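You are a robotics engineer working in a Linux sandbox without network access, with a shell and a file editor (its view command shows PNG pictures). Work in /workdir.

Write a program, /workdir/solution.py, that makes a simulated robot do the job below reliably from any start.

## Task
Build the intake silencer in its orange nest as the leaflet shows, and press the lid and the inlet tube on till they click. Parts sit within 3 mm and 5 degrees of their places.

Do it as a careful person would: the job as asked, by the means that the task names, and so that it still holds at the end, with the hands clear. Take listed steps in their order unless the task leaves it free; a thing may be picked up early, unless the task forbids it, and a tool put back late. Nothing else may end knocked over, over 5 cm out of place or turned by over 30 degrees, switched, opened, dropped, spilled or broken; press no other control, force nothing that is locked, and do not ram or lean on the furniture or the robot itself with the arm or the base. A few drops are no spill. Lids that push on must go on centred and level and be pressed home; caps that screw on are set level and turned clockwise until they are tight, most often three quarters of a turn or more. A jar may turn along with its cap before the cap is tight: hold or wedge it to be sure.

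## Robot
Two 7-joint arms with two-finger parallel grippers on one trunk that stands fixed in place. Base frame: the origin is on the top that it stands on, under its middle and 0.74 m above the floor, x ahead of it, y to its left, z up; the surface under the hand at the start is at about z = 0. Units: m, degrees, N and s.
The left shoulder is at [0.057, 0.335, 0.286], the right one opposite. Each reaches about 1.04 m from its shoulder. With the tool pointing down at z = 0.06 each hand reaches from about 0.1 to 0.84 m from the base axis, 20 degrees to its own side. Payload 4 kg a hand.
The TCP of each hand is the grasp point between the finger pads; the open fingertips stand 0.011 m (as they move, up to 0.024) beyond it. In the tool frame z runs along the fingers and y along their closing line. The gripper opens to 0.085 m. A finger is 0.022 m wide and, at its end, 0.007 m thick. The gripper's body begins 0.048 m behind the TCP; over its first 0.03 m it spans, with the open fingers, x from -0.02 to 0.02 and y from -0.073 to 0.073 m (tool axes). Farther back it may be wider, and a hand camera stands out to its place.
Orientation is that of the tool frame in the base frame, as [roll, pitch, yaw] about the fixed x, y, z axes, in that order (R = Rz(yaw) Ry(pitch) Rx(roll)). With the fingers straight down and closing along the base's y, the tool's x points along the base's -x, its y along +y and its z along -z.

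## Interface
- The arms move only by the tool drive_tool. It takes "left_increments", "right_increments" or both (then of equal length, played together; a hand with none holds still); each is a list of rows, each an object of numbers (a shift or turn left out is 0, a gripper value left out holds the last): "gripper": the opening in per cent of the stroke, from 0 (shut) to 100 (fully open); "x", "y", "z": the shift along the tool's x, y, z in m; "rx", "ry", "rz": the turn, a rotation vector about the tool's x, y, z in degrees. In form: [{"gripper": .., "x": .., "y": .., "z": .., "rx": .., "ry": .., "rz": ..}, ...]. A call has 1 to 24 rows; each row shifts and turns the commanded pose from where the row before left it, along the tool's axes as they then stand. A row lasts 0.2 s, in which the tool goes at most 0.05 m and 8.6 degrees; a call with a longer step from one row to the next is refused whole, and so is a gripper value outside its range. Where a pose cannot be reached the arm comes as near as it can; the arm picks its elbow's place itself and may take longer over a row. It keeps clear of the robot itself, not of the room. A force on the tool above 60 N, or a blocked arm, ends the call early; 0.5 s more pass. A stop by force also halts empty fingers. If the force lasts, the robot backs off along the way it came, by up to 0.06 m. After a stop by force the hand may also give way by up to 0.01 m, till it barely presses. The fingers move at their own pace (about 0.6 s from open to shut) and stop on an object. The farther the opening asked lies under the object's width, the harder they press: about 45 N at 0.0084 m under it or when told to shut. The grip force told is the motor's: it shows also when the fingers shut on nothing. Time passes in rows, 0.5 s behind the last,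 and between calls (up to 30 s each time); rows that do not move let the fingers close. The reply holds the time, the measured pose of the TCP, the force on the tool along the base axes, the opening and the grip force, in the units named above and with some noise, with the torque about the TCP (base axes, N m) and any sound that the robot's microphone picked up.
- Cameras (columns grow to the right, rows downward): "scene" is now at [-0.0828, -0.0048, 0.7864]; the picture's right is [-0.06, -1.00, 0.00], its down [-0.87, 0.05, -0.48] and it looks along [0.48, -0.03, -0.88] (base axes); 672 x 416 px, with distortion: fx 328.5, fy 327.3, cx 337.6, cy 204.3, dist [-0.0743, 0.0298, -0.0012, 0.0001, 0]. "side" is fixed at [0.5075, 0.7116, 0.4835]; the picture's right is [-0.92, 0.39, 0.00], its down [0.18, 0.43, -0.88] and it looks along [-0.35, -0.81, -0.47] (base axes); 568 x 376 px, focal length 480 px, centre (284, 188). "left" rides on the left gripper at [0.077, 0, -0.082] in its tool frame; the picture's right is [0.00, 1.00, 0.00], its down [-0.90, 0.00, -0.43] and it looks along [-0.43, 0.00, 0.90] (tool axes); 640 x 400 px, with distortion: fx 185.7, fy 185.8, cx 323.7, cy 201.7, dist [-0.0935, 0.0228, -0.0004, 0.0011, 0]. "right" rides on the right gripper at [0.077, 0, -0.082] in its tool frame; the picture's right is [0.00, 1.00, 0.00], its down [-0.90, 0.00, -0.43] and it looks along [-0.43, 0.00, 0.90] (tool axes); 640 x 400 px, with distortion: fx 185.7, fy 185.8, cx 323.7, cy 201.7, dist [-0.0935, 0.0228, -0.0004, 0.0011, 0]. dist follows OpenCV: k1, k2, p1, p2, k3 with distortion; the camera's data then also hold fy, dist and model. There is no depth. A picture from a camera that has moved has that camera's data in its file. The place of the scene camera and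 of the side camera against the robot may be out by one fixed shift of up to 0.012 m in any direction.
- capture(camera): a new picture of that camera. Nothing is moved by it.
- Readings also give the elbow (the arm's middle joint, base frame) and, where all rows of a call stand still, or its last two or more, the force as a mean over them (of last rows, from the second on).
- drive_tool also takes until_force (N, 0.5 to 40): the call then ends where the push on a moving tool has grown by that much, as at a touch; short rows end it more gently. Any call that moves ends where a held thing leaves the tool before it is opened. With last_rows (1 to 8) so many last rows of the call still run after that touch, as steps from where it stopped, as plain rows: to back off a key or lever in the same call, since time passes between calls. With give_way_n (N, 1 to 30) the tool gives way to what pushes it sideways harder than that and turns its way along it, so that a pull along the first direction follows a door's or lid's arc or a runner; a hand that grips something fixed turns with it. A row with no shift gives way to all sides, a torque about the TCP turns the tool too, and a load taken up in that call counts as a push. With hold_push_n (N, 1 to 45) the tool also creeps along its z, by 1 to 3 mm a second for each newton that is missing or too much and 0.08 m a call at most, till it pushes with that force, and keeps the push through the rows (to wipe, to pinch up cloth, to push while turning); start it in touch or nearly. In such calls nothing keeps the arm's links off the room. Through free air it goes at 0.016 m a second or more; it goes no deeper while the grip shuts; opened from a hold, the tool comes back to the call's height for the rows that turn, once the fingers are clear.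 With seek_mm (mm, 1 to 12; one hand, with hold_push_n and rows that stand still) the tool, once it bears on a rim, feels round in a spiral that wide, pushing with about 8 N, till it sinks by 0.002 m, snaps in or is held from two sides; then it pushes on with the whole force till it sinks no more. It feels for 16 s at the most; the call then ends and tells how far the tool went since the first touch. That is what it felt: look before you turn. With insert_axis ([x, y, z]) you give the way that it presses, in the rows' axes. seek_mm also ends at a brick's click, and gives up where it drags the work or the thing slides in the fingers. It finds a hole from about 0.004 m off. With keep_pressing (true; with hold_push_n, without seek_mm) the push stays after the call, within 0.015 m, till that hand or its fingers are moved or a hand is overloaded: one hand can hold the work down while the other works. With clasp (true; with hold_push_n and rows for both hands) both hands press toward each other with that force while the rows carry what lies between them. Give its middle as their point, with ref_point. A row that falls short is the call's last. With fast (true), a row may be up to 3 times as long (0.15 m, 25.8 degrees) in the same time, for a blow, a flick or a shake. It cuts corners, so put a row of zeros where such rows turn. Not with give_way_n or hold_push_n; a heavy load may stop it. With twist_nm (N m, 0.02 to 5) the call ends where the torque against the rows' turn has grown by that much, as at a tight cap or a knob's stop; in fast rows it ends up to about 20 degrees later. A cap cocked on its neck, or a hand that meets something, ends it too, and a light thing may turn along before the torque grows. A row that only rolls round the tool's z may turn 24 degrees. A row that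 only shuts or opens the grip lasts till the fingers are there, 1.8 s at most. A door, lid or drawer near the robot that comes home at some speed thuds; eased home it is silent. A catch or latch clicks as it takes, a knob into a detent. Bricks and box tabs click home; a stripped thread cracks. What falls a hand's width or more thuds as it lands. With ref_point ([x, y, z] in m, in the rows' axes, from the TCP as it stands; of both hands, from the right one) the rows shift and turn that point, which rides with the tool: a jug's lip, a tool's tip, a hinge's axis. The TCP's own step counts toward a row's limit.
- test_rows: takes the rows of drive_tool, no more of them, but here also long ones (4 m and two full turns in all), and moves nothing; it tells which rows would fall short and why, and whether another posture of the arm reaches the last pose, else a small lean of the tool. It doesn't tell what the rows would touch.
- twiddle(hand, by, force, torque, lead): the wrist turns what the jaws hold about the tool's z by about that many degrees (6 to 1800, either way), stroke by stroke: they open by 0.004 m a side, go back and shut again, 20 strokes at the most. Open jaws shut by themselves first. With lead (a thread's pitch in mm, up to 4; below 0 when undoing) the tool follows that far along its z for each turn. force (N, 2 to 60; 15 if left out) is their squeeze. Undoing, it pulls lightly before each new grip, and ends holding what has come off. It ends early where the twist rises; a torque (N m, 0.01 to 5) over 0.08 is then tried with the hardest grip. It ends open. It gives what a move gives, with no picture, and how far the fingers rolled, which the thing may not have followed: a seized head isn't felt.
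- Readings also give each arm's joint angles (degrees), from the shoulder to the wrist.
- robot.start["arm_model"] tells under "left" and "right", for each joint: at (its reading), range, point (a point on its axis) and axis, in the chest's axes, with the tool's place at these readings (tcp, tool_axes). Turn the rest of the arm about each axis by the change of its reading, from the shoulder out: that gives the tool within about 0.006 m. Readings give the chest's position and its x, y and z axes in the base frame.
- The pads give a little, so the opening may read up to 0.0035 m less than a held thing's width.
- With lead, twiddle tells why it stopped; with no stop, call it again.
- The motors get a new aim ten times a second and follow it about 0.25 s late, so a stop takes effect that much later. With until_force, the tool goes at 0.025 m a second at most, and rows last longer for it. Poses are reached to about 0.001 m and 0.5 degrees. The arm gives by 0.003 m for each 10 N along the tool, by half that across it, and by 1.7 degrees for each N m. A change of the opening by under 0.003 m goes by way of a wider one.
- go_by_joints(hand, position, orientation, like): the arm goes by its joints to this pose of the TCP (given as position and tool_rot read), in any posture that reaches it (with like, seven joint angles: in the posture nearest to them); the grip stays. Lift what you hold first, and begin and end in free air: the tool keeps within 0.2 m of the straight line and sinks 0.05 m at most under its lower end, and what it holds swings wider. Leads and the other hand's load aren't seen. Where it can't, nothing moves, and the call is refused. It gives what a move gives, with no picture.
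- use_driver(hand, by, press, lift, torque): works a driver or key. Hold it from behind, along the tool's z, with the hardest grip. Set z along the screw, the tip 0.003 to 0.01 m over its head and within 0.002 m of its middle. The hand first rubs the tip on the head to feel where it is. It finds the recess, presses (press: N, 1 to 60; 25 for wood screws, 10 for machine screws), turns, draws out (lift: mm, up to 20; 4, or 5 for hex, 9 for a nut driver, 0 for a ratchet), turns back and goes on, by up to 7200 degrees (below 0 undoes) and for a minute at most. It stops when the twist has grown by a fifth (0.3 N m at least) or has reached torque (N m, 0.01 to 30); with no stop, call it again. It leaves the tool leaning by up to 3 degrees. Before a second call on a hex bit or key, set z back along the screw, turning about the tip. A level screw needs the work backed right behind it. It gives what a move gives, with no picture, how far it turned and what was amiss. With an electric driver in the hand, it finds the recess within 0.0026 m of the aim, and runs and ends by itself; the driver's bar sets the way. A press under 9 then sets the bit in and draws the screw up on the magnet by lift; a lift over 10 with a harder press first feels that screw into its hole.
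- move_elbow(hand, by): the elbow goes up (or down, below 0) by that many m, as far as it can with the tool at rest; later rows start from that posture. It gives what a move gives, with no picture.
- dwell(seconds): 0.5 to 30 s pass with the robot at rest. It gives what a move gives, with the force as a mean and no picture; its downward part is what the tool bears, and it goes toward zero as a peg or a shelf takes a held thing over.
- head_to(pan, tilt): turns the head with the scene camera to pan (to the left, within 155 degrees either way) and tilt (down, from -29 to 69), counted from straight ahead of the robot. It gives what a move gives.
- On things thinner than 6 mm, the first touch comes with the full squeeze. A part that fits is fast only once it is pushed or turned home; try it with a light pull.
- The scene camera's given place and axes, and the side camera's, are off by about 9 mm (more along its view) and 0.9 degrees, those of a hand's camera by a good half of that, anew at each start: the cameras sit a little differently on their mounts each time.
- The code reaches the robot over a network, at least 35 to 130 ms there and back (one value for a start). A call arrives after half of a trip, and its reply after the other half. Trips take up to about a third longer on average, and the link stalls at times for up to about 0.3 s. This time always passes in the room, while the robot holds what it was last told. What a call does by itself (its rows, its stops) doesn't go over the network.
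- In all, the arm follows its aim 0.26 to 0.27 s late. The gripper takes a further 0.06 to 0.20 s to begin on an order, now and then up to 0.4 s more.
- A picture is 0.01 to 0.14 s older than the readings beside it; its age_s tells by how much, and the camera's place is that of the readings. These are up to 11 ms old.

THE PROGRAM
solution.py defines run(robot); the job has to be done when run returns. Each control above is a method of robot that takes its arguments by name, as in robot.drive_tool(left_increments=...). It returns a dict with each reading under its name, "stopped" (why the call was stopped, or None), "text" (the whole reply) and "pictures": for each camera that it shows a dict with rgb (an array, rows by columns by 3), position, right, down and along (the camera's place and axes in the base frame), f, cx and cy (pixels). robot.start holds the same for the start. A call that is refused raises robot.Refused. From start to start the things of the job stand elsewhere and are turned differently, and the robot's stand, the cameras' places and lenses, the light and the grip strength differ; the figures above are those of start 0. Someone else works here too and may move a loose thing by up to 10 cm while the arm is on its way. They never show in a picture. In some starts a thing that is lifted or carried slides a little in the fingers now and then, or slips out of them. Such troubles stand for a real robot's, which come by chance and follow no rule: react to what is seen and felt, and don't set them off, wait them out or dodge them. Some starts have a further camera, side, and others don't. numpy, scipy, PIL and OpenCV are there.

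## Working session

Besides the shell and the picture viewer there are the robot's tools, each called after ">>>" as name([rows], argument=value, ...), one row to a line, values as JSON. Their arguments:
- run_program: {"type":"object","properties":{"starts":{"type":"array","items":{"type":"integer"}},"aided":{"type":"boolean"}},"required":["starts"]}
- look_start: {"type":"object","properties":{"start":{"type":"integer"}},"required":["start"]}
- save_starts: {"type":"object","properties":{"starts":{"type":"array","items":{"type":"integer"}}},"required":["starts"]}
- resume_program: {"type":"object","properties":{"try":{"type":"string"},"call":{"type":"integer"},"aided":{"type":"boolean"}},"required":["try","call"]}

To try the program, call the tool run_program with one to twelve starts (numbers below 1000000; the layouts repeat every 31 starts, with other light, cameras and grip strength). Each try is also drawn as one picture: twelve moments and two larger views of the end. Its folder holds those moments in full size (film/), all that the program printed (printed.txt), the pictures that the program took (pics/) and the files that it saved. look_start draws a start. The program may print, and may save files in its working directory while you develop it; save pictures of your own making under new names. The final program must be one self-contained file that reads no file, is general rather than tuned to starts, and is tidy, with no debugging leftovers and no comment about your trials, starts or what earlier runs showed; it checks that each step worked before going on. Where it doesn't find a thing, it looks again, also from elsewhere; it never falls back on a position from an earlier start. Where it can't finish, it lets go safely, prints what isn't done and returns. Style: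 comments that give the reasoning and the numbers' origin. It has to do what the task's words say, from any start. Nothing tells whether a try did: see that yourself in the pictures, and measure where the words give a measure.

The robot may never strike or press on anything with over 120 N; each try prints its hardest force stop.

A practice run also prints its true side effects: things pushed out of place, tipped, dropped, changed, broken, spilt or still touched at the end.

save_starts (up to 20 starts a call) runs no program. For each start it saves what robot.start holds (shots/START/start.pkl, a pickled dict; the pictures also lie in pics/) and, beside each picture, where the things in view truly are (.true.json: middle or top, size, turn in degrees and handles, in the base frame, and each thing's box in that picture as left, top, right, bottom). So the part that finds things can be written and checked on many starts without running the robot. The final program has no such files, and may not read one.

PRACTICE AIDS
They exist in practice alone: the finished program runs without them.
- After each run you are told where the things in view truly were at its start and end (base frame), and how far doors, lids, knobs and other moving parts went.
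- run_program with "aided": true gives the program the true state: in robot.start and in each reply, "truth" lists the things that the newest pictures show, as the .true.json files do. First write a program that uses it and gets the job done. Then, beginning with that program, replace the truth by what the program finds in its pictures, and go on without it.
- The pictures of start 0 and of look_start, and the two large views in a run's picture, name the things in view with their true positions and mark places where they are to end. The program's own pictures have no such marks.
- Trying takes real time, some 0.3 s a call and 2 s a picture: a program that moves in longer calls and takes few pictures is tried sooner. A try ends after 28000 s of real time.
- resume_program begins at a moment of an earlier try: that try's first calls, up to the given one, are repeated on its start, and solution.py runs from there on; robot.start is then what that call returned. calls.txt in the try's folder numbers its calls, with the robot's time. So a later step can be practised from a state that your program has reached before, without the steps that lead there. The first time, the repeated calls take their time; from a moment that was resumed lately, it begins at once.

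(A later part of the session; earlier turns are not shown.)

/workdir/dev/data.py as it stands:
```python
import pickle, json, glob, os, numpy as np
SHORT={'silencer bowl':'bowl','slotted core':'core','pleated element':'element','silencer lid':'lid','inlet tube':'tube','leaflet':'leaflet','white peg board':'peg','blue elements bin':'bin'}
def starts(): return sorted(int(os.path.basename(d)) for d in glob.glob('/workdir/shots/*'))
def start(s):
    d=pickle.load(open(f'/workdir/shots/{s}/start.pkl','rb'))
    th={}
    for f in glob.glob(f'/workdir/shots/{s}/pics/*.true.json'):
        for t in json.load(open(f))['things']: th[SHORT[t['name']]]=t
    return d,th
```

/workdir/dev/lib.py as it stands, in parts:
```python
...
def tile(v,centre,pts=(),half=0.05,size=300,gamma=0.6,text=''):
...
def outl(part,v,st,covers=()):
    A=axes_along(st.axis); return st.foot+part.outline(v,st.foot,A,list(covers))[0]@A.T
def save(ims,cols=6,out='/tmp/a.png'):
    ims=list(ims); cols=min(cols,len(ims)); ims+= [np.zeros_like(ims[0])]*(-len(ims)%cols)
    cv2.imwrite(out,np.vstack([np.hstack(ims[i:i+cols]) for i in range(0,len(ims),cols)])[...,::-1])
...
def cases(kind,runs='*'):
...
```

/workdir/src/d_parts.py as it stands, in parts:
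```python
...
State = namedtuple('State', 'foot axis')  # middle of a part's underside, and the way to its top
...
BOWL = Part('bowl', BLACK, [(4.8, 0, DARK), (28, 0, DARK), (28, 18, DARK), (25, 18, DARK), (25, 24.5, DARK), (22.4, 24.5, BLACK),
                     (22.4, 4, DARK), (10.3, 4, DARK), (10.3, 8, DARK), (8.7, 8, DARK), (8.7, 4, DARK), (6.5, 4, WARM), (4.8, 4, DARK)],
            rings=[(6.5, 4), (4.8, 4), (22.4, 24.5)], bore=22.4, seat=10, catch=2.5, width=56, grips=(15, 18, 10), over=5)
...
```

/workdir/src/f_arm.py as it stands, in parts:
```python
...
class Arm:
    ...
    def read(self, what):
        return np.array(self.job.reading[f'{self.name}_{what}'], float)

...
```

>>> run_program(starts=[3,7,8,12,13,29], aided=true)

```text
start 3: the program ran to its end; ended at 325 s after 185 calls; force stops 0; side effects: none; picture: runs/013_start3/film.png
truly, at the start (base frame, m): silencer bowl middle [0.351, 0.165, 0.013], turned -41.0 degrees; slotted core middle [0.184, 0.043, 0.018], turned 81.0 degrees; pleated element middle [0.094, 0.053, 0.016], turned 62.0 degrees; silencer lid middle [0.247, 0.144, 0.019], turned -93.0 degrees; inlet tube middle [0.22, -0.105, 0.023], turned 142.0 degrees; leaflet middle [0.525, -0.105, 0.133], turned -92.0 degrees; white peg board middle [0.32, -0.19, 0.009], turned -90.0 degrees; blue elements bin middle [0.58, 0.62, 0.045], turned -88.0 degrees
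truly, at the end (base frame, m): silencer bowl middle [0.27, -0.001, 0.023], turned -41.0 degrees; slotted core middle [0.27, -0.001, 0.032], turned 65.0 degrees; pleated element middle [0.27, -0.001, 0.03], turned 47.0 degrees; silencer lid middle [0.27, -0.001, 0.047], turned -47.0 degrees; inlet tube middle [0.27, -0.001, 0.078], turned 127.0 degrees; white peg board middle [0.32, -0.19, 0.009], turned -90.0 degrees; leaflet middle [0.525, -0.105, 0.133], turned -92.0 degrees
snap
   #176 t313.6 ('until_force', 36) [270.3, 1.1, 125.2]  F [0.5, 0.6, 1.4] gap 0.1 touch
#183 confirm flat tube at [270.0, 0.0, 78.0] tilt 0 err [0.0, 1.1, 0.0] t0 off home [-0.3, -0.5, 0.0] s0.87
#183 confirm free tube at [270.0, -0.0, 77.0] tilt 0 err [0.0, 0.9, -0.8] t0 off home [-0.3, -0.7, -0.8] s0.89
the tube is seated
the silencer is built
END calls 185 pictures 39 cpu 57 sim [325.4]
                                                                                                                                                                                                                                                                                                                                                                                                                                                                                                                                                                                                                                                                                                                                                                                                                                                                                                                                                                                                                                                                                                                                                                                                                                                                                                                                                                                                                                                                                                                                                                            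                                                                                                                                                                                                                                                                                                                                                                                                                                                                                                                                                                                                        .

start 7: the program ran to its end; ended at 326 s after 189 calls; force stops 0; side effects: none; picture: runs/013_start7/film.png
truly, at the start (base frame, m): silencer bowl middle [0.589, -0.083, 0.013], turned -18.0 degrees; slotted core middle [0.728, -0.038, 0.018], turned -12.0 degrees; pleated element middle [0.807, -0.011, 0.016], turned 106.0 degrees; silencer lid middle [0.746, -0.108, 0.019], turned 151.0 degrees; inlet tube middle [0.602, 0.094, 0.023], turned -56.0 degrees; leaflet middle [0.762, -0.275, 0.133], turned 175.0 degrees; white peg board middle [0.46, -0.02, 0.009], turned 180.0 degrees
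truly, at the end (base frame, m): silencer bowl middle [0.65, 0.03, 0.023], turned -18.0 degrees; slotted core middle [0.651, 0.03, 0.032], turned -12.0 degrees; pleated element middle [0.65, 0.03, 0.03], turned 105.0 degrees; silencer lid middle [0.65, 0.03, 0.047], turned 133.0 degrees; inlet tube middle [0.65, 0.03, 0.078], turned -56.0 degrees; white peg board middle [0.46, -0.02, 0.009], turned 180.0 degrees
80 t314.1 ('until_force', 36) [652.2, 29.8, 124.8]  F [-4.3, -2.7, 26.3] gap 0.0  heard: snap
#187 confirm flat tube at [650.0, 30.0, 78.0] tilt 0 err [0.4, -0.2, 0.0] t0 off home [0.6, 0.5, 0.0] s0.88
#187 confirm free tube at [650.0, 30.0, 78.0] tilt 0 err [0.3, -0.1, -0.0] t0 off home [0.5, 0.6, -0.0] s0.87
the tube is seated
the silencer is built
END calls 189 pictures 44 cpu 69 sim [326.2]
                                                                                                                                                                                                                                                                                                                                                                                                                                                                                                                                                                                                                                                                                                                                                                                                                                                                                                                                                                                                                                                                                                                                                                                                                                                                                                                                                                                                                                                                                                                                                                                                                                                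                                                                                                                                                                                                                                                                                                                                                                                                                                                                                                                                    .

start 8: the program ran to its end; ended at 446 s after 255 calls; force stops 0; side effects: none; picture: runs/013_start8/film.png
truly, at the start (base frame, m): silencer bowl middle [0.117, 0.048, 0.013], turned 118.0 degrees; slotted core middle [0.246, -0.089, 0.028], turned -35.0 degrees; pleated element middle [0.045, 0.139, 0.016], turned 21.0 degrees; silencer lid middle [0.226, 0.102, 0.019], turned 0.0 degrees; inlet tube middle [0.319, -0.074, 0.023], turned 116.0 degrees; leaflet middle [0.494, -0.124, 0.133], turned -94.0 degrees; white peg board middle [0.27, -0.24, 0.009], turned -90.0 degrees; blue elements bin middle [0.53, 0.57, 0.045], turned -88.0 degrees
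truly, at the end (base frame, m): silencer bowl middle [0.221, -0.05, 0.023], turned 68.0 degrees; slotted core middle [0.221, -0.05, 0.032], turned -35.0 degrees; pleated element middle [0.22, -0.05, 0.03], turned 6.0 degrees; silencer lid middle [0.221, -0.05, 0.048], turned 12.0 degrees; inlet tube middle [0.221, -0.05, 0.08], turned 130.0 degrees; white peg board middle [0.27, -0.24, 0.009], turned -90.0 degrees; leaflet middle [0.494, -0.124, 0.133], turned -94.0 degrees; blue elements bin middle [0.53, 0.57, 0.045], turned -88.0 degrees
[-0.5, 0.6, 0.3] gap 12.8  it sank and bears again, or is held from two sides heard: snap
#253 confirm flat tube at [221.0, -51.0, 78.0] tilt 0 err [0.2, -0.8, -2.0] t0 off home [1.1, -0.7, 0.0] s0.88
#253 confirm free tube at [221.0, -50.0, 79.0] tilt 0 err [0.1, -0.5, -0.7] t0 off home [1.0, -0.4, 1.3] s0.91
the tube is seated
the silencer is built
END calls 255 pictures 52 cpu 80 sim [445.5]
                                                                                                                                                                                                                                                                                                                                                                                                                                                                                                                                                                                                                                                                                                                                                                                                                                                                                                                                                                                                                                                                                                                                                                                                                                                                                                                                                                                                                                                                                                            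                                                                                                                                                                                                                                                                                                                                                                                                                                                                                                                                                                                                                                                                        .

start 12: the program ran to its end; ended at 337 s after 194 calls; force stops 0; side effects: none; picture: runs/013_start12/film.png
truly, at the start (base frame, m): silencer bowl middle [0.26, 0.083, 0.013], turned -59.0 degrees; slotted core middle [0.597, 0.016, 0.018], turned -37.0 degrees; pleated element middle [0.242, -0.116, 0.016], turned -70.0 degrees; silencer lid middle [0.556, -0.185, 0.019], turned -143.0 degrees; inlet tube middle [0.436, -0.047, 0.023], turned -61.0 degrees; leaflet middle [0.488, 0.295, 0.133], turned 15.0 degrees; white peg board middle [0.59, 0.07, 0.009], turned 0.0 degrees
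truly, at the end (base frame, m): silencer bowl middle [0.4, 0.019, 0.023], turned -53.0 degrees; slotted core middle [0.4, 0.02, 0.032], turned -32.0 degrees; pleated element middle [0.399, 0.02, 0.03], turned -49.0 degrees; silencer lid middle [0.4, 0.019, 0.047], turned -145.0 degrees; inlet tube middle [0.4, 0.019, 0.078], turned -46.0 degrees; leaflet middle [0.488, 0.295, 0.133], turned 15.0 degrees
 [-1.2, -0.2, 1.0] gap 13.3  it sank and bears again, or is held from two sides heard: snap
#192 confirm flat tube at [400.0, 19.0, 78.0] tilt 0 err [-0.0, -0.1, 0.0] t0 off home [-0.1, -0.5, 0.0] s0.91
#192 confirm free tube at [400.0, 19.0, 78.0] tilt 0 err [0.1, -0.1, 0.4] t0 off home [0.0, -0.5, 0.4] s0.92
the tube is seated
the silencer is built
END calls 194 pictures 44 cpu 57 sim [336.6]
                                                                                                                                                                                                                                                                                                                                                                                                                                                                                                                                                                                                                                                                                                                                                                                                                                                                                                                                                                                                                                                                                                                                                                                                                                                                                                                                                                                                                                                                                                                                                                                                                                                        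                                                                                                                                                                                                                                                                                                                                                                                                                                                                                                                            .

start 13: the program ran to its end; ended at 376 s after 211 calls; force stops 0; side effects: none; picture: runs/013_start13/film.png
truly, at the start (base frame, m): silencer bowl middle [0.262, 0.05, 0.013], turned -97.0 degrees; slotted core middle [0.342, -0.033, 0.028], turned -31.0 degrees; pleated element middle [0.35, -0.12, 0.016], turned 147.0 degrees; silencer lid middle [0.579, -0.166, 0.019], turned -178.0 degrees; inlet tube middle [0.494, -0.091, 0.023], turned -178.0 degrees; leaflet middle [0.51, 0.311, 0.133], turned 11.0 degrees; white peg board middle [0.59, 0.07, 0.009], turned 0.0 degrees
truly, at the end (base frame, m): silencer bowl middle [0.4, 0.021, 0.023], turned -90.0 degrees; slotted core middle [0.4, 0.021, 0.032], turned -26.0 degrees; pleated element middle [0.399, 0.021, 0.03], turned 153.0 degrees; silencer lid middle [0.4, 0.021, 0.047], turned -178.0 degrees; inlet tube middle [0.4, 0.021, 0.078], turned 166.0 degrees; leaflet middle [0.51, 0.311, 0.133], turned 11.0 degrees
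il_force', 4) [399.2, 20.6, 99.9] excess 0.6 F [1.2, -0.5, -0.3] gap 12.8 touch heard: snap
#209 confirm flat tube at [400.0, 20.0, 78.0] tilt 0 err [-0.3, -0.9, 0.0] t0 off home [-0.2, 0.7, 0.0] s0.88
#209 confirm free tube at [400.0, 20.0, 78.0] tilt 0 err [-0.2, -0.9, 0.2] t0 off home [-0.1, 0.7, 0.2] s0.88
the tube is seated
the silencer is built
END calls 211 pictures 50 cpu 80 sim [375.9]
                                                                                                                                                                                                                                                                                                                                                                                                                                                                                                                                                                                                                                                                                                                                                                                                                                                                                                                                                                                                                                                                                                                                                                                                                                                                                                                                                                                                                                                                                                                                                                                                                                                                                                                                                                                                                                                                                                                                                                                                                                                                                  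                                                                                                  .

start 29: the program ran to its end; ended at 294 s after 170 calls; force stops 0; side effects: none; picture: runs/013_start29/film.png
truly, at the start (base frame, m): silencer bowl middle [0.303, 0.333, 0.013], turned -54.0 degrees; slotted core middle [0.164, -0.11, 0.018], turned -112.0 degrees; pleated element middle [0.109, 0.075, 0.016], turned 164.0 degrees; silencer lid middle [0.141, -0.003, 0.019], turned -113.0 degrees; inlet tube middle [0.264, -0.004, 0.023], turned -177.0 degrees; white peg board middle [0.32, -0.09, 0.009], turned -90.0 degrees; leaflet middle [0.552, 0.08, 0.133], turned -80.0 degrees
truly, at the end (base frame, m): silencer bowl middle [0.27, 0.101, 0.023], turned -71.0 degrees; slotted core middle [0.271, 0.1, 0.032], turned -113.0 degrees; pleated element middle [0.271, 0.101, 0.03], turned 163.0 degrees; silencer lid middle [0.27, 0.101, 0.047], turned -130.0 degrees; inlet tube middle [0.27, 0.101, 0.078], turned -147.0 degrees; leaflet middle [0.552, 0.08, 0.133], turned -80.0 degrees; white peg board middle [0.32, -0.09, 0.009], turned -90.0 degrees
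il_force', 4) [271.1, 101.1, 97.6] excess 0.1 F [0.0, -1.3, -0.8] gap 12.4 touch heard: snap
#168 confirm flat tube at [270.0, 101.0, 78.0] tilt 0 err [0.2, -0.0, 0.0] t0 off home [0.5, 0.3, 0.0] s0.90
#168 confirm free tube at [270.0, 101.0, 78.0] tilt 0 err [0.2, 0.1, -0.3] t0 off home [0.5, 0.4, -0.3] s0.91
the tube is seated
the silencer is built
END calls 170 pictures 39 cpu 52 sim [294.1]
                                                                                                                                                                                                                                                                                                                                                                                                                                                                                                                                                                                                                                                                                                                                                                                                                                                                                                                                                                                                                                                                                                                                                                                                                                                                                                                                                                                                                                                                                                                                                                                                                                                                                                                                                                                                                                                                                                                                                                                                                                                                                  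                                                                                                  .
```

```bash
cd /workdir; sed -n '/the element is seated/,$p' runs/013_start8/printed.txt | cut -c1-200; for s in 3 7 8 12 13 29; do echo "--- $s"; sed '/the element is seated/,$d' runs/013_start$s/printed.txt | grep -E '^   #|trouble' | cut -c1-150; done
```

```text
the element is seated
#206 identify lid [226.0, 103.0, 18.0] | lid at [226.0, 102.0, 18.0] tilt 0 err [0.4, 0.1, -0.8] t0 s0.85
#207 PICK right lid at [226.0, 102.0, 18.0] tilt 0 err [0.4, 0.1, -0.8] t0 yaw/lean [-90.0, 0.0] direct 20.0
#209 hover s0.89 [0.3, -0.2, 0.0]
FORCED offset [-0.3, -2.0, 0.0]
#214 grip lid gap 55.8 slide 0.0 true [-0.2, -0.5, -0.2] 0
   #215 t383.9 ('until_force', 4) [220.3, -51.3, 60.8] excess 2.0 F [0.0, 0.5, 1.4] gap 55.8 touch
FORCED no press
   #220 t392.4 ('until_force', 4) [218.9, -50.2, 90.4]  F [-0.5, 0.1, 0.1] gap 0.0 touch heard: snap
   #221 t396.5 ('until_force', 36) [219.5, -49.0, 90.1]  F [0.7, 0.0, 2.1] gap 0.0 touch
#228 confirm flat lid at [221.0, -51.0, 46.0] tilt 0 err [0.8, 0.3, -1.8] t0 off home [0.7, -0.6, 0.0] s0.80
#228 confirm free lid at [221.0, -51.0, 46.0] tilt 1 err [1.0, 0.3, -1.9] t0 off home [0.9, -0.6, -0.1] s0.81
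the lid is seated
#235 identify tube [319.0, -73.0, 23.0] | tube at [319.0, -74.0, 23.0] tilt 0 err [0.4, -0.1, 0.0] t0 s0.88
#236 PICK right tube at [319.0, -74.0, 23.0] tilt 0 err [0.4, -0.1, 0.0] t0 yaw/lean [-120.0, 0.0] direct 20.0
#238 hover s0.80 [0.1, 0.2, 0.0]
FORCED offset [1.9, 0.6, 0.0]
#243 grip tube gap 12.8 slide 0.0 true [-0.1, 0.0, 0.5] 0
   #244 t428.7 ('until_force', 4) [221.2, -49.6, 107.6] excess 9.4 F [-0.2, 0.3, 0.7] gap 12.8 touch
   #245 t431.1 ('hold_push_n', 18) ('seek_mm', 3) [220.6, -50.6, 99.7] excess 1.5 F [-0.5, 0.6, 0.3] gap 12.8  it sank and bears again, or is held from two sides heard: snap
#253 confirm flat tube at [221.0, -51.0, 78.0] tilt 0 err [0.2, -0.8, -2.0] t0 off home [1.1, -0.7, 0.0] s0.88
#253 confirm free tube at [221.0, -50.0, 79.0] tilt 0 err [0.1, -0.5, -0.7] t0 off home [1.0, -0.4, 1.3] s0.91
the tube is seated
the silencer is built
END calls 255 pictures 52 cpu 80 sim [445.5]
                                                                                                                                                                                                        
--- 3
   #50 t100.9 ('until_force', 4) [269.2, -0.7, 46.5] excess 6.0 F [0.3, 0.7, 1.0] gap 55.9 touch
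   #52 t104.0 ('until_force', 4) [269.6, -0.4, 45.7] excess 5.2 F [-0.6, 0.5, -1.0] gap 55.9 touch
   #54 t107.5 ('until_force', 4) [269.1, 0.3, 40.6] excess 0.1 F [0.6, -0.4, 0.1] gap 55.9 touch
   #78 t141.5 ('until_force', 4) [269.1, 2.4, 63.9] excess 4.6 F [-0.3, -0.1, 1.0] gap 16.2 touch
   #80 t144.5 ('until_force', 4) [270.6, 2.3, 63.9] excess 4.6 F [-0.2, -0.3, 0.0] gap 16.2 touch
   #82 t147.4 ('until_force', 4) [270.1, 3.0, 64.0] excess 4.7 F [-0.8, 0.0, -0.5] gap 16.2 touch
   #84 t150.4 ('until_force', 4) [268.3, 2.8, 64.1] excess 4.8 F [0.7, -0.8, 1.4] gap 16.2 touch
   #86 t153.2 ('until_force', 4) [267.4, 1.7, 64.2] excess 4.9 F [0.2, 0.0, 0.0] gap 16.2 touch
   #88 t156.7 ('until_force', 4) [268.4, 0.2, 59.0] excess -0.3 F [-0.2, 0.1, 0.4] gap 16.2 touch
   #117 t213.6 ('until_force', 4) [271.9, 0.4, 83.5] excess 20.8 F [-0.1, 0.3, 1.3] gap 42.1 touch
   #119 t216.6 ('until_force', 4) [272.8, 0.5, 83.7] excess 21.0 F [-0.2, 1.1, 0.3] gap 42.1 touch
   #121 t221.8 ('until_force', 4) [272.1, 1.5, 62.6] excess -0.1 F [-0.8, 0.3, -0.1] gap 42.1 touch
--- 7
   #60 t124.8 ('until_force', 4) [648.6, 28.9, 46.8] excess 6.1 F [0.9, 2.3, 1.4] gap 55.8 touch
   #62 t128.5 ('until_force', 4) [649.9, 29.3, 40.8] excess 0.1 F [-0.4, 0.4, 0.8] gap 55.8 touch
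   #86 t164.9 ('until_force', 4) [648.8, 27.7, 61.2] excess 2.7 F [-0.9, 0.4, 0.6] gap 15.4 touch
   #88 t167.5 ('until_force', 4) [650.2, 27.3, 62.8] excess 4.3 F [-0.2, -0.3, 0.4] gap 15.4 touch
   #115 t206.7 ('until_force', 4) [642.8, 26.5, 60.1] excess 0.0 F [1.5, 0.3, 1.0] gap 42.0 touch
--- 8
trouble: the bowl is no longer where it was
   #69 t145.5 ('until_force', 4) [220.2, -49.4, 47.3] excess 3.5 F [1.4, -3.0, -1.3] gap 55.5 touch
   #71 t148.6 ('until_force', 4) [220.8, -47.3, 48.7] excess 4.9 F [-0.3, -0.1, -0.4] gap 55.5 touch
   #73 t151.8 ('until_force', 4) [220.4, -46.6, 48.9] excess 5.1 F [1.5, -0.8, 0.5] gap 55.5 touch
   #75 t154.9 ('until_force', 4) [220.4, -46.9, 48.6] excess 4.8 F [3.0, -1.6, 1.8] gap 55.5 touch
   #77 t157.9 ('until_force', 4) [218.4, -48.5, 50.3] excess 6.5 F [0.8, 0.5, 0.7] gap 55.5 touch
   #79 t161.0 ('until_force', 4) [219.6, -49.5, 47.7] excess 3.9 F [0.3, -0.8, 0.3] gap 55.5 touch
   #81 t164.1 ('until_force', 4) [220.0, -49.0, 47.1] excess 3.3 F [-0.8, -0.3, 0.6] gap 55.5 touch
   #84 t169.5 ('until_force', 4) [220.1, -48.1, 47.7] excess 3.9 F [0.8, -1.3, -0.3] gap 55.5 touch
   #86 t172.3 ('until_force', 4) [221.4, -47.6, 48.8] excess 5.0 F [-1.0, 0.3, 0.4] gap 55.5 touch
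   #88 t175.5 ('until_force', 4) [221.4, -44.9, 49.0] excess 5.2 F [-0.5, -0.9, 1.0] gap 55.5 touch
   #90 t178.5 ('until_force', 4) [219.7, -45.7, 49.4] excess 5.6 F [1.9, -0.9, 1.0] gap 55.5 touch
   #92 t181.6 ('until_force', 4) [218.9, -47.7, 49.6] excess 5.8 F [2.1, -0.7, 0.4] gap 55.5 touch
   #94 t184.9 ('until_force', 4) [219.4, -49.4, 47.9] excess 4.1 F [0.2, 0.3, -0.8] gap 55.5 touch
   #96 t187.9 ('until_force', 4) [220.8, -49.0, 47.8] excess 4.0 F [-0.2, 0.0, 0.1] gap 55.5 touch
trouble: the bowl stopped short of its seat
   #100 t197.1 ('until_force', 3) [81.4, -128.7, 41.8] excess -2.0 F [0.1, -0.1, 0.0] gap 53.4 touch
   #116 t223.1 [217.6, -52.3, 90.3] excess 50.2 F [0.8, 0.4, 0.4] gap 0.0  the held thing left the tool
trouble: stopped in row 15 (left hand): the held thing left the tool
   #133 t252.2 ('until_force', 4) [217.9, -49.0, 46.6] excess 6.1 F [1.1, -0.8, 0.5] gap 56.0 touch
   #135 t256.1 ('until_force', 4) [219.3, -49.3, 40.3] excess -0.2 F [0.4, -0.4, 1.8] gap 56.0 touch
   #159 t292.4 ('until_force', 4) [220.6, -51.5, 65.0] excess 5.0 F [0.3, -0.4, 0.7] gap 15.6 touch
   #161 t295.4 ('until_force', 4) [221.8, -51.8, 65.1] excess 5.1 F [0.1, 0.0, 1.2] gap 15.6 touch
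   #163 t298.9 ('until_force', 4) [220.7, -49.5, 60.2] excess 0.2 F [0.1, -0.3, 0.1] gap 15.6 touch
   #191 t348.4 ('until_force', 4) [219.3, -48.3, 58.2] excess -0.1 F [-0.1, -0.8, 0.3] gap 41.4 touch
--- 12
   #49 t102.1 ('until_force', 4) [402.5, 20.3, 46.4] excess 6.3 F [-1.1, -0.1, 1.5] gap 56.3 touch
   #51 t104.9 ('until_force', 4) [404.5, 20.7, 48.1] excess 8.0 F [0.2, -0.1, 0.8] gap 56.3 touch
   #53 t107.9 ('until_force', 4) [403.8, 23.5, 47.9] excess 7.8 F [-0.6, -0.1, 0.5] gap 56.3 touch
   #55 t111.1 ('until_force', 4) [402.1, 21.5, 46.4] excess 6.3 F [-0.9, -0.6, 0.8] gap 56.3 touch
   #57 t115.0 ('until_force', 4) [401.1, 21.0, 40.1] excess 0.0 F [-0.2, -0.7, 0.7] gap 56.3 touch
   #81 t152.6 ('until_force', 4) [400.1, 17.5, 64.1] excess 4.9 F [0.7, 0.4, 0.8] gap 15.7 touch
   #83 t155.8 ('until_force', 4) [401.2, 18.1, 62.9] excess 3.7 F [-0.1, 0.5, 0.8] gap 15.7 touch
   #85 t159.3 ('until_force', 4) [401.6, 19.4, 59.2] excess 0.0 F [0.5, 0.6, -0.2] gap 15.7 touch
   #109 t195.2 ('until_force', 4) [397.9, 19.9, 79.6] excess 20.8 F [0.5, 0.8, 1.9] gap 41.5 touch
   #111 t200.6 ('until_force', 4) [399.1, 20.0, 58.7] excess -0.1 F [-0.6, -0.2, 1.3] gap 41.5 touch
--- 13
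   #69 t143.1 [335.8, 59.7, 90.4] excess 50.7 F [0.8, -0.5, 0.2] gap 0.0  the held thing left the tool
trouble: stopped in row 11 (left hand): the held thing left the tool
   #92 t183.1 ('until_force', 4) [400.1, 20.7, 41.1] excess 0.1 F [0.3, -0.7, 0.5] gap 55.9 touch
   #116 t221.5 ('until_force', 4) [401.7, 19.3, 59.5] excess 0.1 F [0.4, 1.1, 1.1] gap 16.1 touch
   #140 t259.0 ('until_force', 4) [399.8, 22.7, 79.3] excess 20.4 F [-0.6, -0.5, 0.4] gap 42.1 touch
   #142 t262.0 ('until_force', 4) [401.1, 21.9, 79.1] excess 20.2 F [0.1, 0.7, 0.6] gap 42.1 touch
   #144 t265.0 ('until_force', 4) [400.1, 23.2, 79.3] excess 20.4 F [0.4, -0.4, 0.4] gap 42.1 touch
   #146 t268.3 ('until_force', 4) [398.6, 23.4, 79.3] excess 20.4 F [-0.1, 0.2, 1.0] gap 42.1 touch
   #148 t271.3 ('until_force', 4) [398.2, 22.6, 79.2] excess 20.3 F [0.6, 0.1, 0.7] gap 42.1 touch
   #150 t276.6 ('until_force', 4) [399.2, 21.0, 58.9] excess -0.0 F [0.0, 0.4, 0.8] gap 42.1 touch
--- 29
   #49 t101.6 ('until_force', 4) [270.5, 98.9, 51.2] excess 7.1 F [-0.7, 0.7, -0.6] gap 56.2 touch
   #51 t105.3 ('until_force', 4) [272.1, 99.7, 44.4] excess 0.3 F [0.7, 0.3, -0.1] gap 56.2 touch
   #75 t142.3 ('until_force', 4) [268.8, 100.0, 62.8] excess 3.3 F [0.2, 0.5, 1.8] gap 16.0 touch
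   #77 t145.1 ('until_force', 4) [271.6, 99.6, 64.2] excess 4.7 F [0.8, -0.1, 0.8] gap 16.0 touch
   #79 t147.9 ('until_force', 4) [271.3, 102.0, 64.2] excess 4.7 F [0.6, 0.4, 0.3] gap 16.0 touch
   #81 t151.3 ('until_force', 4) [270.2, 100.5, 59.4] excess -0.1 F [-0.6, -0.7, 0.0] gap 16.0 touch
   #106 t190.9 ('until_force', 4) [270.8, 101.9, 58.9] excess -0.1 F [-0.1, 0.2, -0.7] gap 41.8 touch
```

```bash
cd /workdir; for s in 3 7 12 13 29; do echo "--- $s"; sed -n '/the element is seated/,$p' runs/013_start$s/printed.txt | grep -E '^   #|trouble|no press|grip' | cut -c1-170; done
```

```text
--- 3
#144 grip lid gap 55.2 slide 0.0 true [-0.1, -0.7, 0.2] 0
   #145 t258.6 ('until_force', 4) [272.6, 0.9, 65.4] excess 7.0 F [0.1, 0.8, 0.0] gap 55.2 touch
   #146 t262.9 ('hold_push_n', 18) ('seek_mm', 3) [270.4, 1.1, 58.3] excess -0.1 F [-0.6, -1.2, 0.9] gap 55.2  it sank and bears again, or is held from two sides heard: s
#169 grip tube gap 13.4 slide 0.0 true [-0.4, -0.4, -0.0] 1
   #170 t298.9 ('until_force', 4) [270.2, -1.2, 107.0] excess 8.3 F [0.1, 0.3, 0.5] gap 13.4 touch
FORCED no press
   #175 t309.3 ('until_force', 4) [270.3, 0.6, 125.4]  F [0.4, 0.7, 0.9] gap 0.1 touch heard: snap
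   #176 t313.6 ('until_force', 36) [270.3, 1.1, 125.2]  F [0.5, 0.6, 1.4] gap 0.1 touch
--- 7
#144 grip lid gap 55.5 slide 0.0 true [0.8, 0.6, 0.5] 0
   #145 t254.3 ('until_force', 4) [651.4, 30.0, 60.5] excess 1.5 F [-1.4, 0.5, 1.0] gap 55.5 touch
FORCED no press
   #150 t263.1 ('until_force', 4) [649.8, 29.0, 90.1]  F [0.2, 0.1, 0.2] gap 0.0 touch
   #151 t267.5 ('until_force', 36) [649.6, 29.1, 89.0]  F [-6.7, -4.8, 18.9] gap 0.0  heard: snap
#173 grip tube gap 13.1 slide 0.0 true [0.8, -0.2, -0.2] 0
   #174 t299.4 ('until_force', 4) [648.1, 27.6, 107.6] excess 8.6 F [-0.4, 0.2, 0.6] gap 13.1 touch
FORCED no press
   #180 t314.1 ('until_force', 36) [652.2, 29.8, 124.8]  F [-4.3, -2.7, 26.3] gap 0.0  heard: snap
--- 12
   #135 t236.3 [520.1, -139.8, 92.4] excess 33.3 F [-1.2, 3.3, 0.2] gap 0.0  the held thing left the tool
trouble: stopped in row 10 (right hand): the held thing left the tool
#157 grip lid gap 56.0 slide 0.0 true [0.7, 0.8, 0.5] 0
   #158 t273.5 ('until_force', 4) [399.9, 18.3, 65.7] excess 6.6 F [0.6, 0.0, -0.5] gap 56.0 touch
   #159 t283.9 ('hold_push_n', 18) ('seek_mm', 3) [400.5, 21.4, 59.1] excess 0.0 F [0.2, 0.2, 0.9] gap 56.0  it sank and bears again, or is held from two sides heard: sna
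#182 grip tube gap 13.3 slide 0.0 true [-0.0, 0.5, -0.0] 0
   #183 t319.2 ('until_force', 4) [400.4, 17.0, 108.5] excess 10.2 F [0.0, -0.3, 0.4] gap 13.3 touch
   #184 t323.0 ('hold_push_n', 18) ('seek_mm', 3) [400.0, 18.9, 98.9] excess 0.6 F [-1.2, -0.2, 1.0] gap 13.3  it sank and bears again, or is held from two sides heard: s
--- 13
#175 grip lid gap 55.5 slide 0.0 true [0.2, 0.4, -0.0] 0
   #176 t318.9 ('until_force', 4) [401.5, 19.2, 65.4] excess 6.3 F [0.7, -1.1, -0.7] gap 55.5 touch
   #177 t327.6 ('hold_push_n', 18) ('seek_mm', 3) [398.1, 19.5, 59.8] excess 0.7 F [1.3, 0.0, -0.4] gap 55.5  it sank and bears again, or is held from two sides heard: sn
#200 grip tube gap 12.8 slide 0.0 true [0.4, 0.7, 0.3] 1
   #201 t361.7 ('until_force', 4) [399.2, 20.6, 99.9] excess 0.6 F [1.2, -0.5, -0.3] gap 12.8 touch heard: snap
--- 29
#130 grip lid gap 55.9 slide 0.0 true [-0.4, -0.3, 0.6] 1
   #131 t234.6 ('until_force', 4) [271.4, 99.1, 60.5] excess 1.4 F [-0.5, 0.0, -0.6] gap 55.9 touch
FORCED no press
   #136 t243.1 ('until_force', 4) [269.9, 99.6, 90.4]  F [0.0, 0.3, 1.3] gap 0.1 touch
   #137 t247.3 ('until_force', 36) [270.3, 99.1, 89.1]  F [-0.2, -1.3, 2.1] gap 0.1 touch heard: snap
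#159 grip tube gap 12.4 slide 0.0 true [0.6, -0.1, 0.9] 0
   #160 t280.5 ('until_force', 4) [271.1, 101.1, 97.6] excess 0.1 F [0.0, -1.3, -0.8] gap 12.4 touch heard: snap
```

```bash
cd /workdir; sed -n '1,62p' runs/013_start8/printed.txt | grep -v '^   #[789]' | cut -c1-230; cd dev; cat > /tmp/tc.py <<'E'
exec(open('/workdir/dev/lib.py').read())
ims=[]
for kind in ('hover','grip'):
    for c,b,vs in cases(kind,'013_start8'):
      if c['part']=='bowl':
        for v in vs: ims.append(tile(v,np.array(c['truth']['bowl']['centre']),[(outl(BOWL,v,State(*c['state'])),(255,0,0))],half=.06,size=400,gamma=.7,text=kind+c['tag']))
save(ims[:24],4)
E
OMP_NUM_THREADS=1 python3 /tmp/tc.py
```

```text
#6 head bowl at [125.0, 39.0, 12.0] tilt 0 err [8.0, -9.0, -0.7] t0 s0.82; lid at [235.0, 93.0, 18.0] tilt 0 err [9.0, -9.0, -0.8] t0 s0.79; tube at [331.0, -87.0, 23.0] tilt 0 err [12.0, -13.0, 0.0] t0 s0.78; element at [53.0, 13
#19 identify None [220.0, -50.0, 0.0] | tube at [319.0, -74.0, 23.0] tilt 0 err [0.4, -0.1, 0.0] t0 s0.84; core at [246.0, -89.0, 28.0] tilt 0 err [0.4, -0.0, 0.0] t0 s0.80
#19 calibrated right [2.2, -1.1, -0.4] [-0.34, -0.34, -0.31] nest [220.1, -50.07] 0.1 board [271.2, -244.2]
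#34 identify None [220.0, -49.0, 0.0] | core at [246.0, -88.0, 28.0] tilt 0 err [0.2, 0.9, 0.0] t0 s0.85; tube at [319.0, -73.0, 23.0] tilt 0 err [-0.2, 1.1, 0.0] t0 s0.82
#34 calibrated left [2.6, 2.6, -10.1] [-0.22, 0.06, -0.19] nest [219.98, -49.42] 0.4 board [271.2, -244.2]
#41 identify bowl [114.0, 52.0, 12.0] | lid at [226.0, 103.0, 18.0] tilt 0 err [0.1, 0.6, -0.8] t0 s0.88; element at [44.0, 140.0, 15.0] tilt 0 err [-0.7, 1.0, -0.8] t0 s0.82; bowl at [117.0, 48.0, 12.0] tilt 0 err [0.4, 0.0, -0.7
#42 PICK left bowl at [117.0, 48.0, 12.0] tilt 0 err [0.4, 0.0, -0.7] t0 yaw/lean [195.0, -10.0] direct 20.0
#45 hover s0.03 [1.2, 0.8, 0.0]
trouble: the bowl is no longer where it was
#54 identify bowl [117.0, 48.0, 12.0] | lid at [226.0, 103.0, 18.0] tilt 0 err [0.4, 1.1, -0.8] t0 s0.87; element at [45.0, 140.0, 15.0] tilt 0 err [-0.4, 0.7, -0.8] t0 s0.80; bowl at [159.0, 78.0, 12.0] tilt 0 err [0.5, 1.4, -0.7
#60 identify bowl [159.0, 78.0, 12.0] | lid at [226.0, 103.0, 18.0] tilt 0 err [0.3, 0.7, -0.8] t0 s0.87; bowl at [159.0, 78.0, 12.0] tilt 0 err [0.4, 0.9, -0.7] t0 s0.82; element at [44.0, 140.0, 15.0] tilt 0 err [-0.9, 0.7, -0.8
#61 PICK left bowl at [159.0, 78.0, 12.0] tilt 0 err [0.4, 0.9, -0.7] t0 yaw/lean [75.0, 0.0] direct 20.0
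#63 hover s0.79 [0.0, 0.3, 0.0]
FORCED offset [-0.3, 2.0, 0.0]
#68 grip bowl gap 55.5 slide -4.3 true [-0.2, -0.3, -3.3] 1
   #69 t145.5 ('until_force', 4) [220.2, -49.4, 47.3] excess 3.5 F [1.4, -3.0, -1.3] gap 55.5 touch
#83 grip bowl gap 55.5 slide 0.0 true [-0.4, -0.2, 0.6] 8
trouble: the bowl stopped short of its seat
   #100 t197.1 ('until_force', 3) [81.4, -128.7, 41.8] excess -2.0 F [0.1, -0.1, 0.0] gap 53.4 touch
#109 identify bowl [81.0, -129.0, 20.0] | bowl at [82.0, -127.0, 12.0] tilt 0 err [0.4, 0.2, -0.7] t0 s0.84
#110 PICK left bowl at [82.0, -127.0, 12.0] tilt 0 err [0.4, 0.2, -0.7] t0 yaw/lean [75.0, 0.0] direct 20.0
#112 hover s0.80 [-0.2, 0.4, 0.0]
   #116 t223.1 [217.6, -52.3, 90.3] excess 50.2 F [0.8, 0.4, 0.4] gap 0.0  the held thing left the tool
trouble: stopped in row 15 (left hand): the held thing left the tool
#124 identify bowl [218.0, -52.0, 15.0] | core at [246.0, -88.0, 28.0] tilt 0 err [0.3, 0.9, 0.0] t0 s0.88; tube at [319.0, -73.0, 23.0] tilt 0 err [-0.1, 1.3, 0.0] t0 s0.82; bowl at [219.0, -49.0, 22.0] tilt 0 err [0.4, 1.0, -0.8
#125 PICK left bowl at [219.0, -49.0, 22.0] tilt 0 err [0.4, 1.0, -0.8] t0 yaw/lean [135.0, 0.0] direct 20.0
#127 hover s0.67 [0.2, -0.2, 0.0]
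FORCED offset [-1.7, 1.0, 0.0]
#132 grip bowl gap 56.0 slide 0.0 true [-0.0, -0.2, 0.2] 0
   #133 t252.2 ('until_force', 4) [217.9, -49.0, 46.6] excess 6.1 F [1.1, -0.8, 0.5] gap 56.0 touch
   #135 t256.1 ('until_force', 4) [219.3, -49.3, 40.3] excess -0.2 F [0.4, -0.4, 1.8] gap 56.0 touch
#143 confirm flat bowl at [220.0, -49.0, 22.0] tilt 0 err [-0.5, -0.0, -0.8] t0 off home [-0.5, 0.4, 0.0] s0.71
#143 confirm free bowl at [220.0, -49.0, 22.0] tilt 1 err [-0.4, 0.1, -1.2] t0 off home [-0.4, 0.5, -0.5] s0.71
the bowl is seated
#150 identify core [246.0, -88.0, 28.0] | core at [246.0, -89.0, 28.0] tilt 0 err [0.1, 0.4, 0.0] t0 s0.83; tube at [319.0, -73.0, 23.0] tilt 0 err [-0.2, 0.8, 0.0] t0 s0.80
#151 PICK left core at [246.0, -89.0, 28.0] tilt 0 err [0.1, 0.4, 0.0] t0 yaw/lean [120.0, 0.0] direct 20.0
#153 hover s0.83 [-0.2, 0.5, 0.0]
FORCED offset [0.3, -2.0, 0.0]
#158 grip core gap 15.6 slide 0.0 true [0.6, -0.6, 0.5] 1
   #159 t292.4 ('until_force', 4) [220.6, -51.5, 65.0] excess 5.0 F [0.3, -0.4, 0.7] gap 15.6 touch
   #161 t295.4 ('until_force', 4) [221.8, -51.8, 65.1] excess 5.1 F [0.1, 0.0, 1.2] gap 15.6 touch
   #163 t298.9 ('until_force', 4) [220.7, -49.5, 60.2] excess 0.2 F [0.1, -0.3, 0.1] gap 15.6 touch
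#171 confirm flat core at [221.0, -49.0, 32.0] tilt 0 err [0.3, 0.9, 0.0] t0 off home [1.3, 0.3, 0.0] s0.81
#171 confirm free core at [221.0, -49.0, 34.0] tilt 2 err [0.1, 0.5, 1.9] t0 off home [1.1, -0.1, 1.9] s0.82
#171 confirm flat bowl at [221.0, -50.0, 22.0] tilt 0 err [-0.2, 0.3, -0.8] t0 off home [0.8, -0.3, 0.0] s0.55
the core is seated
#181 identify element [44.0, 140.0, 15.0] | element at [46.0, 139.0, 15.0] tilt 0 err [0.7, 0.3, -0.8] t0 s0.86
#182 PICK right element at [46.0, 139.0, 15.0] tilt 0 err [0.7, 0.3, -0.8] t0 yaw/lean [-60.0, 0.0] direct 20.0
#184 hover s0.87 [-0.2, -0.1, 0.0]
```

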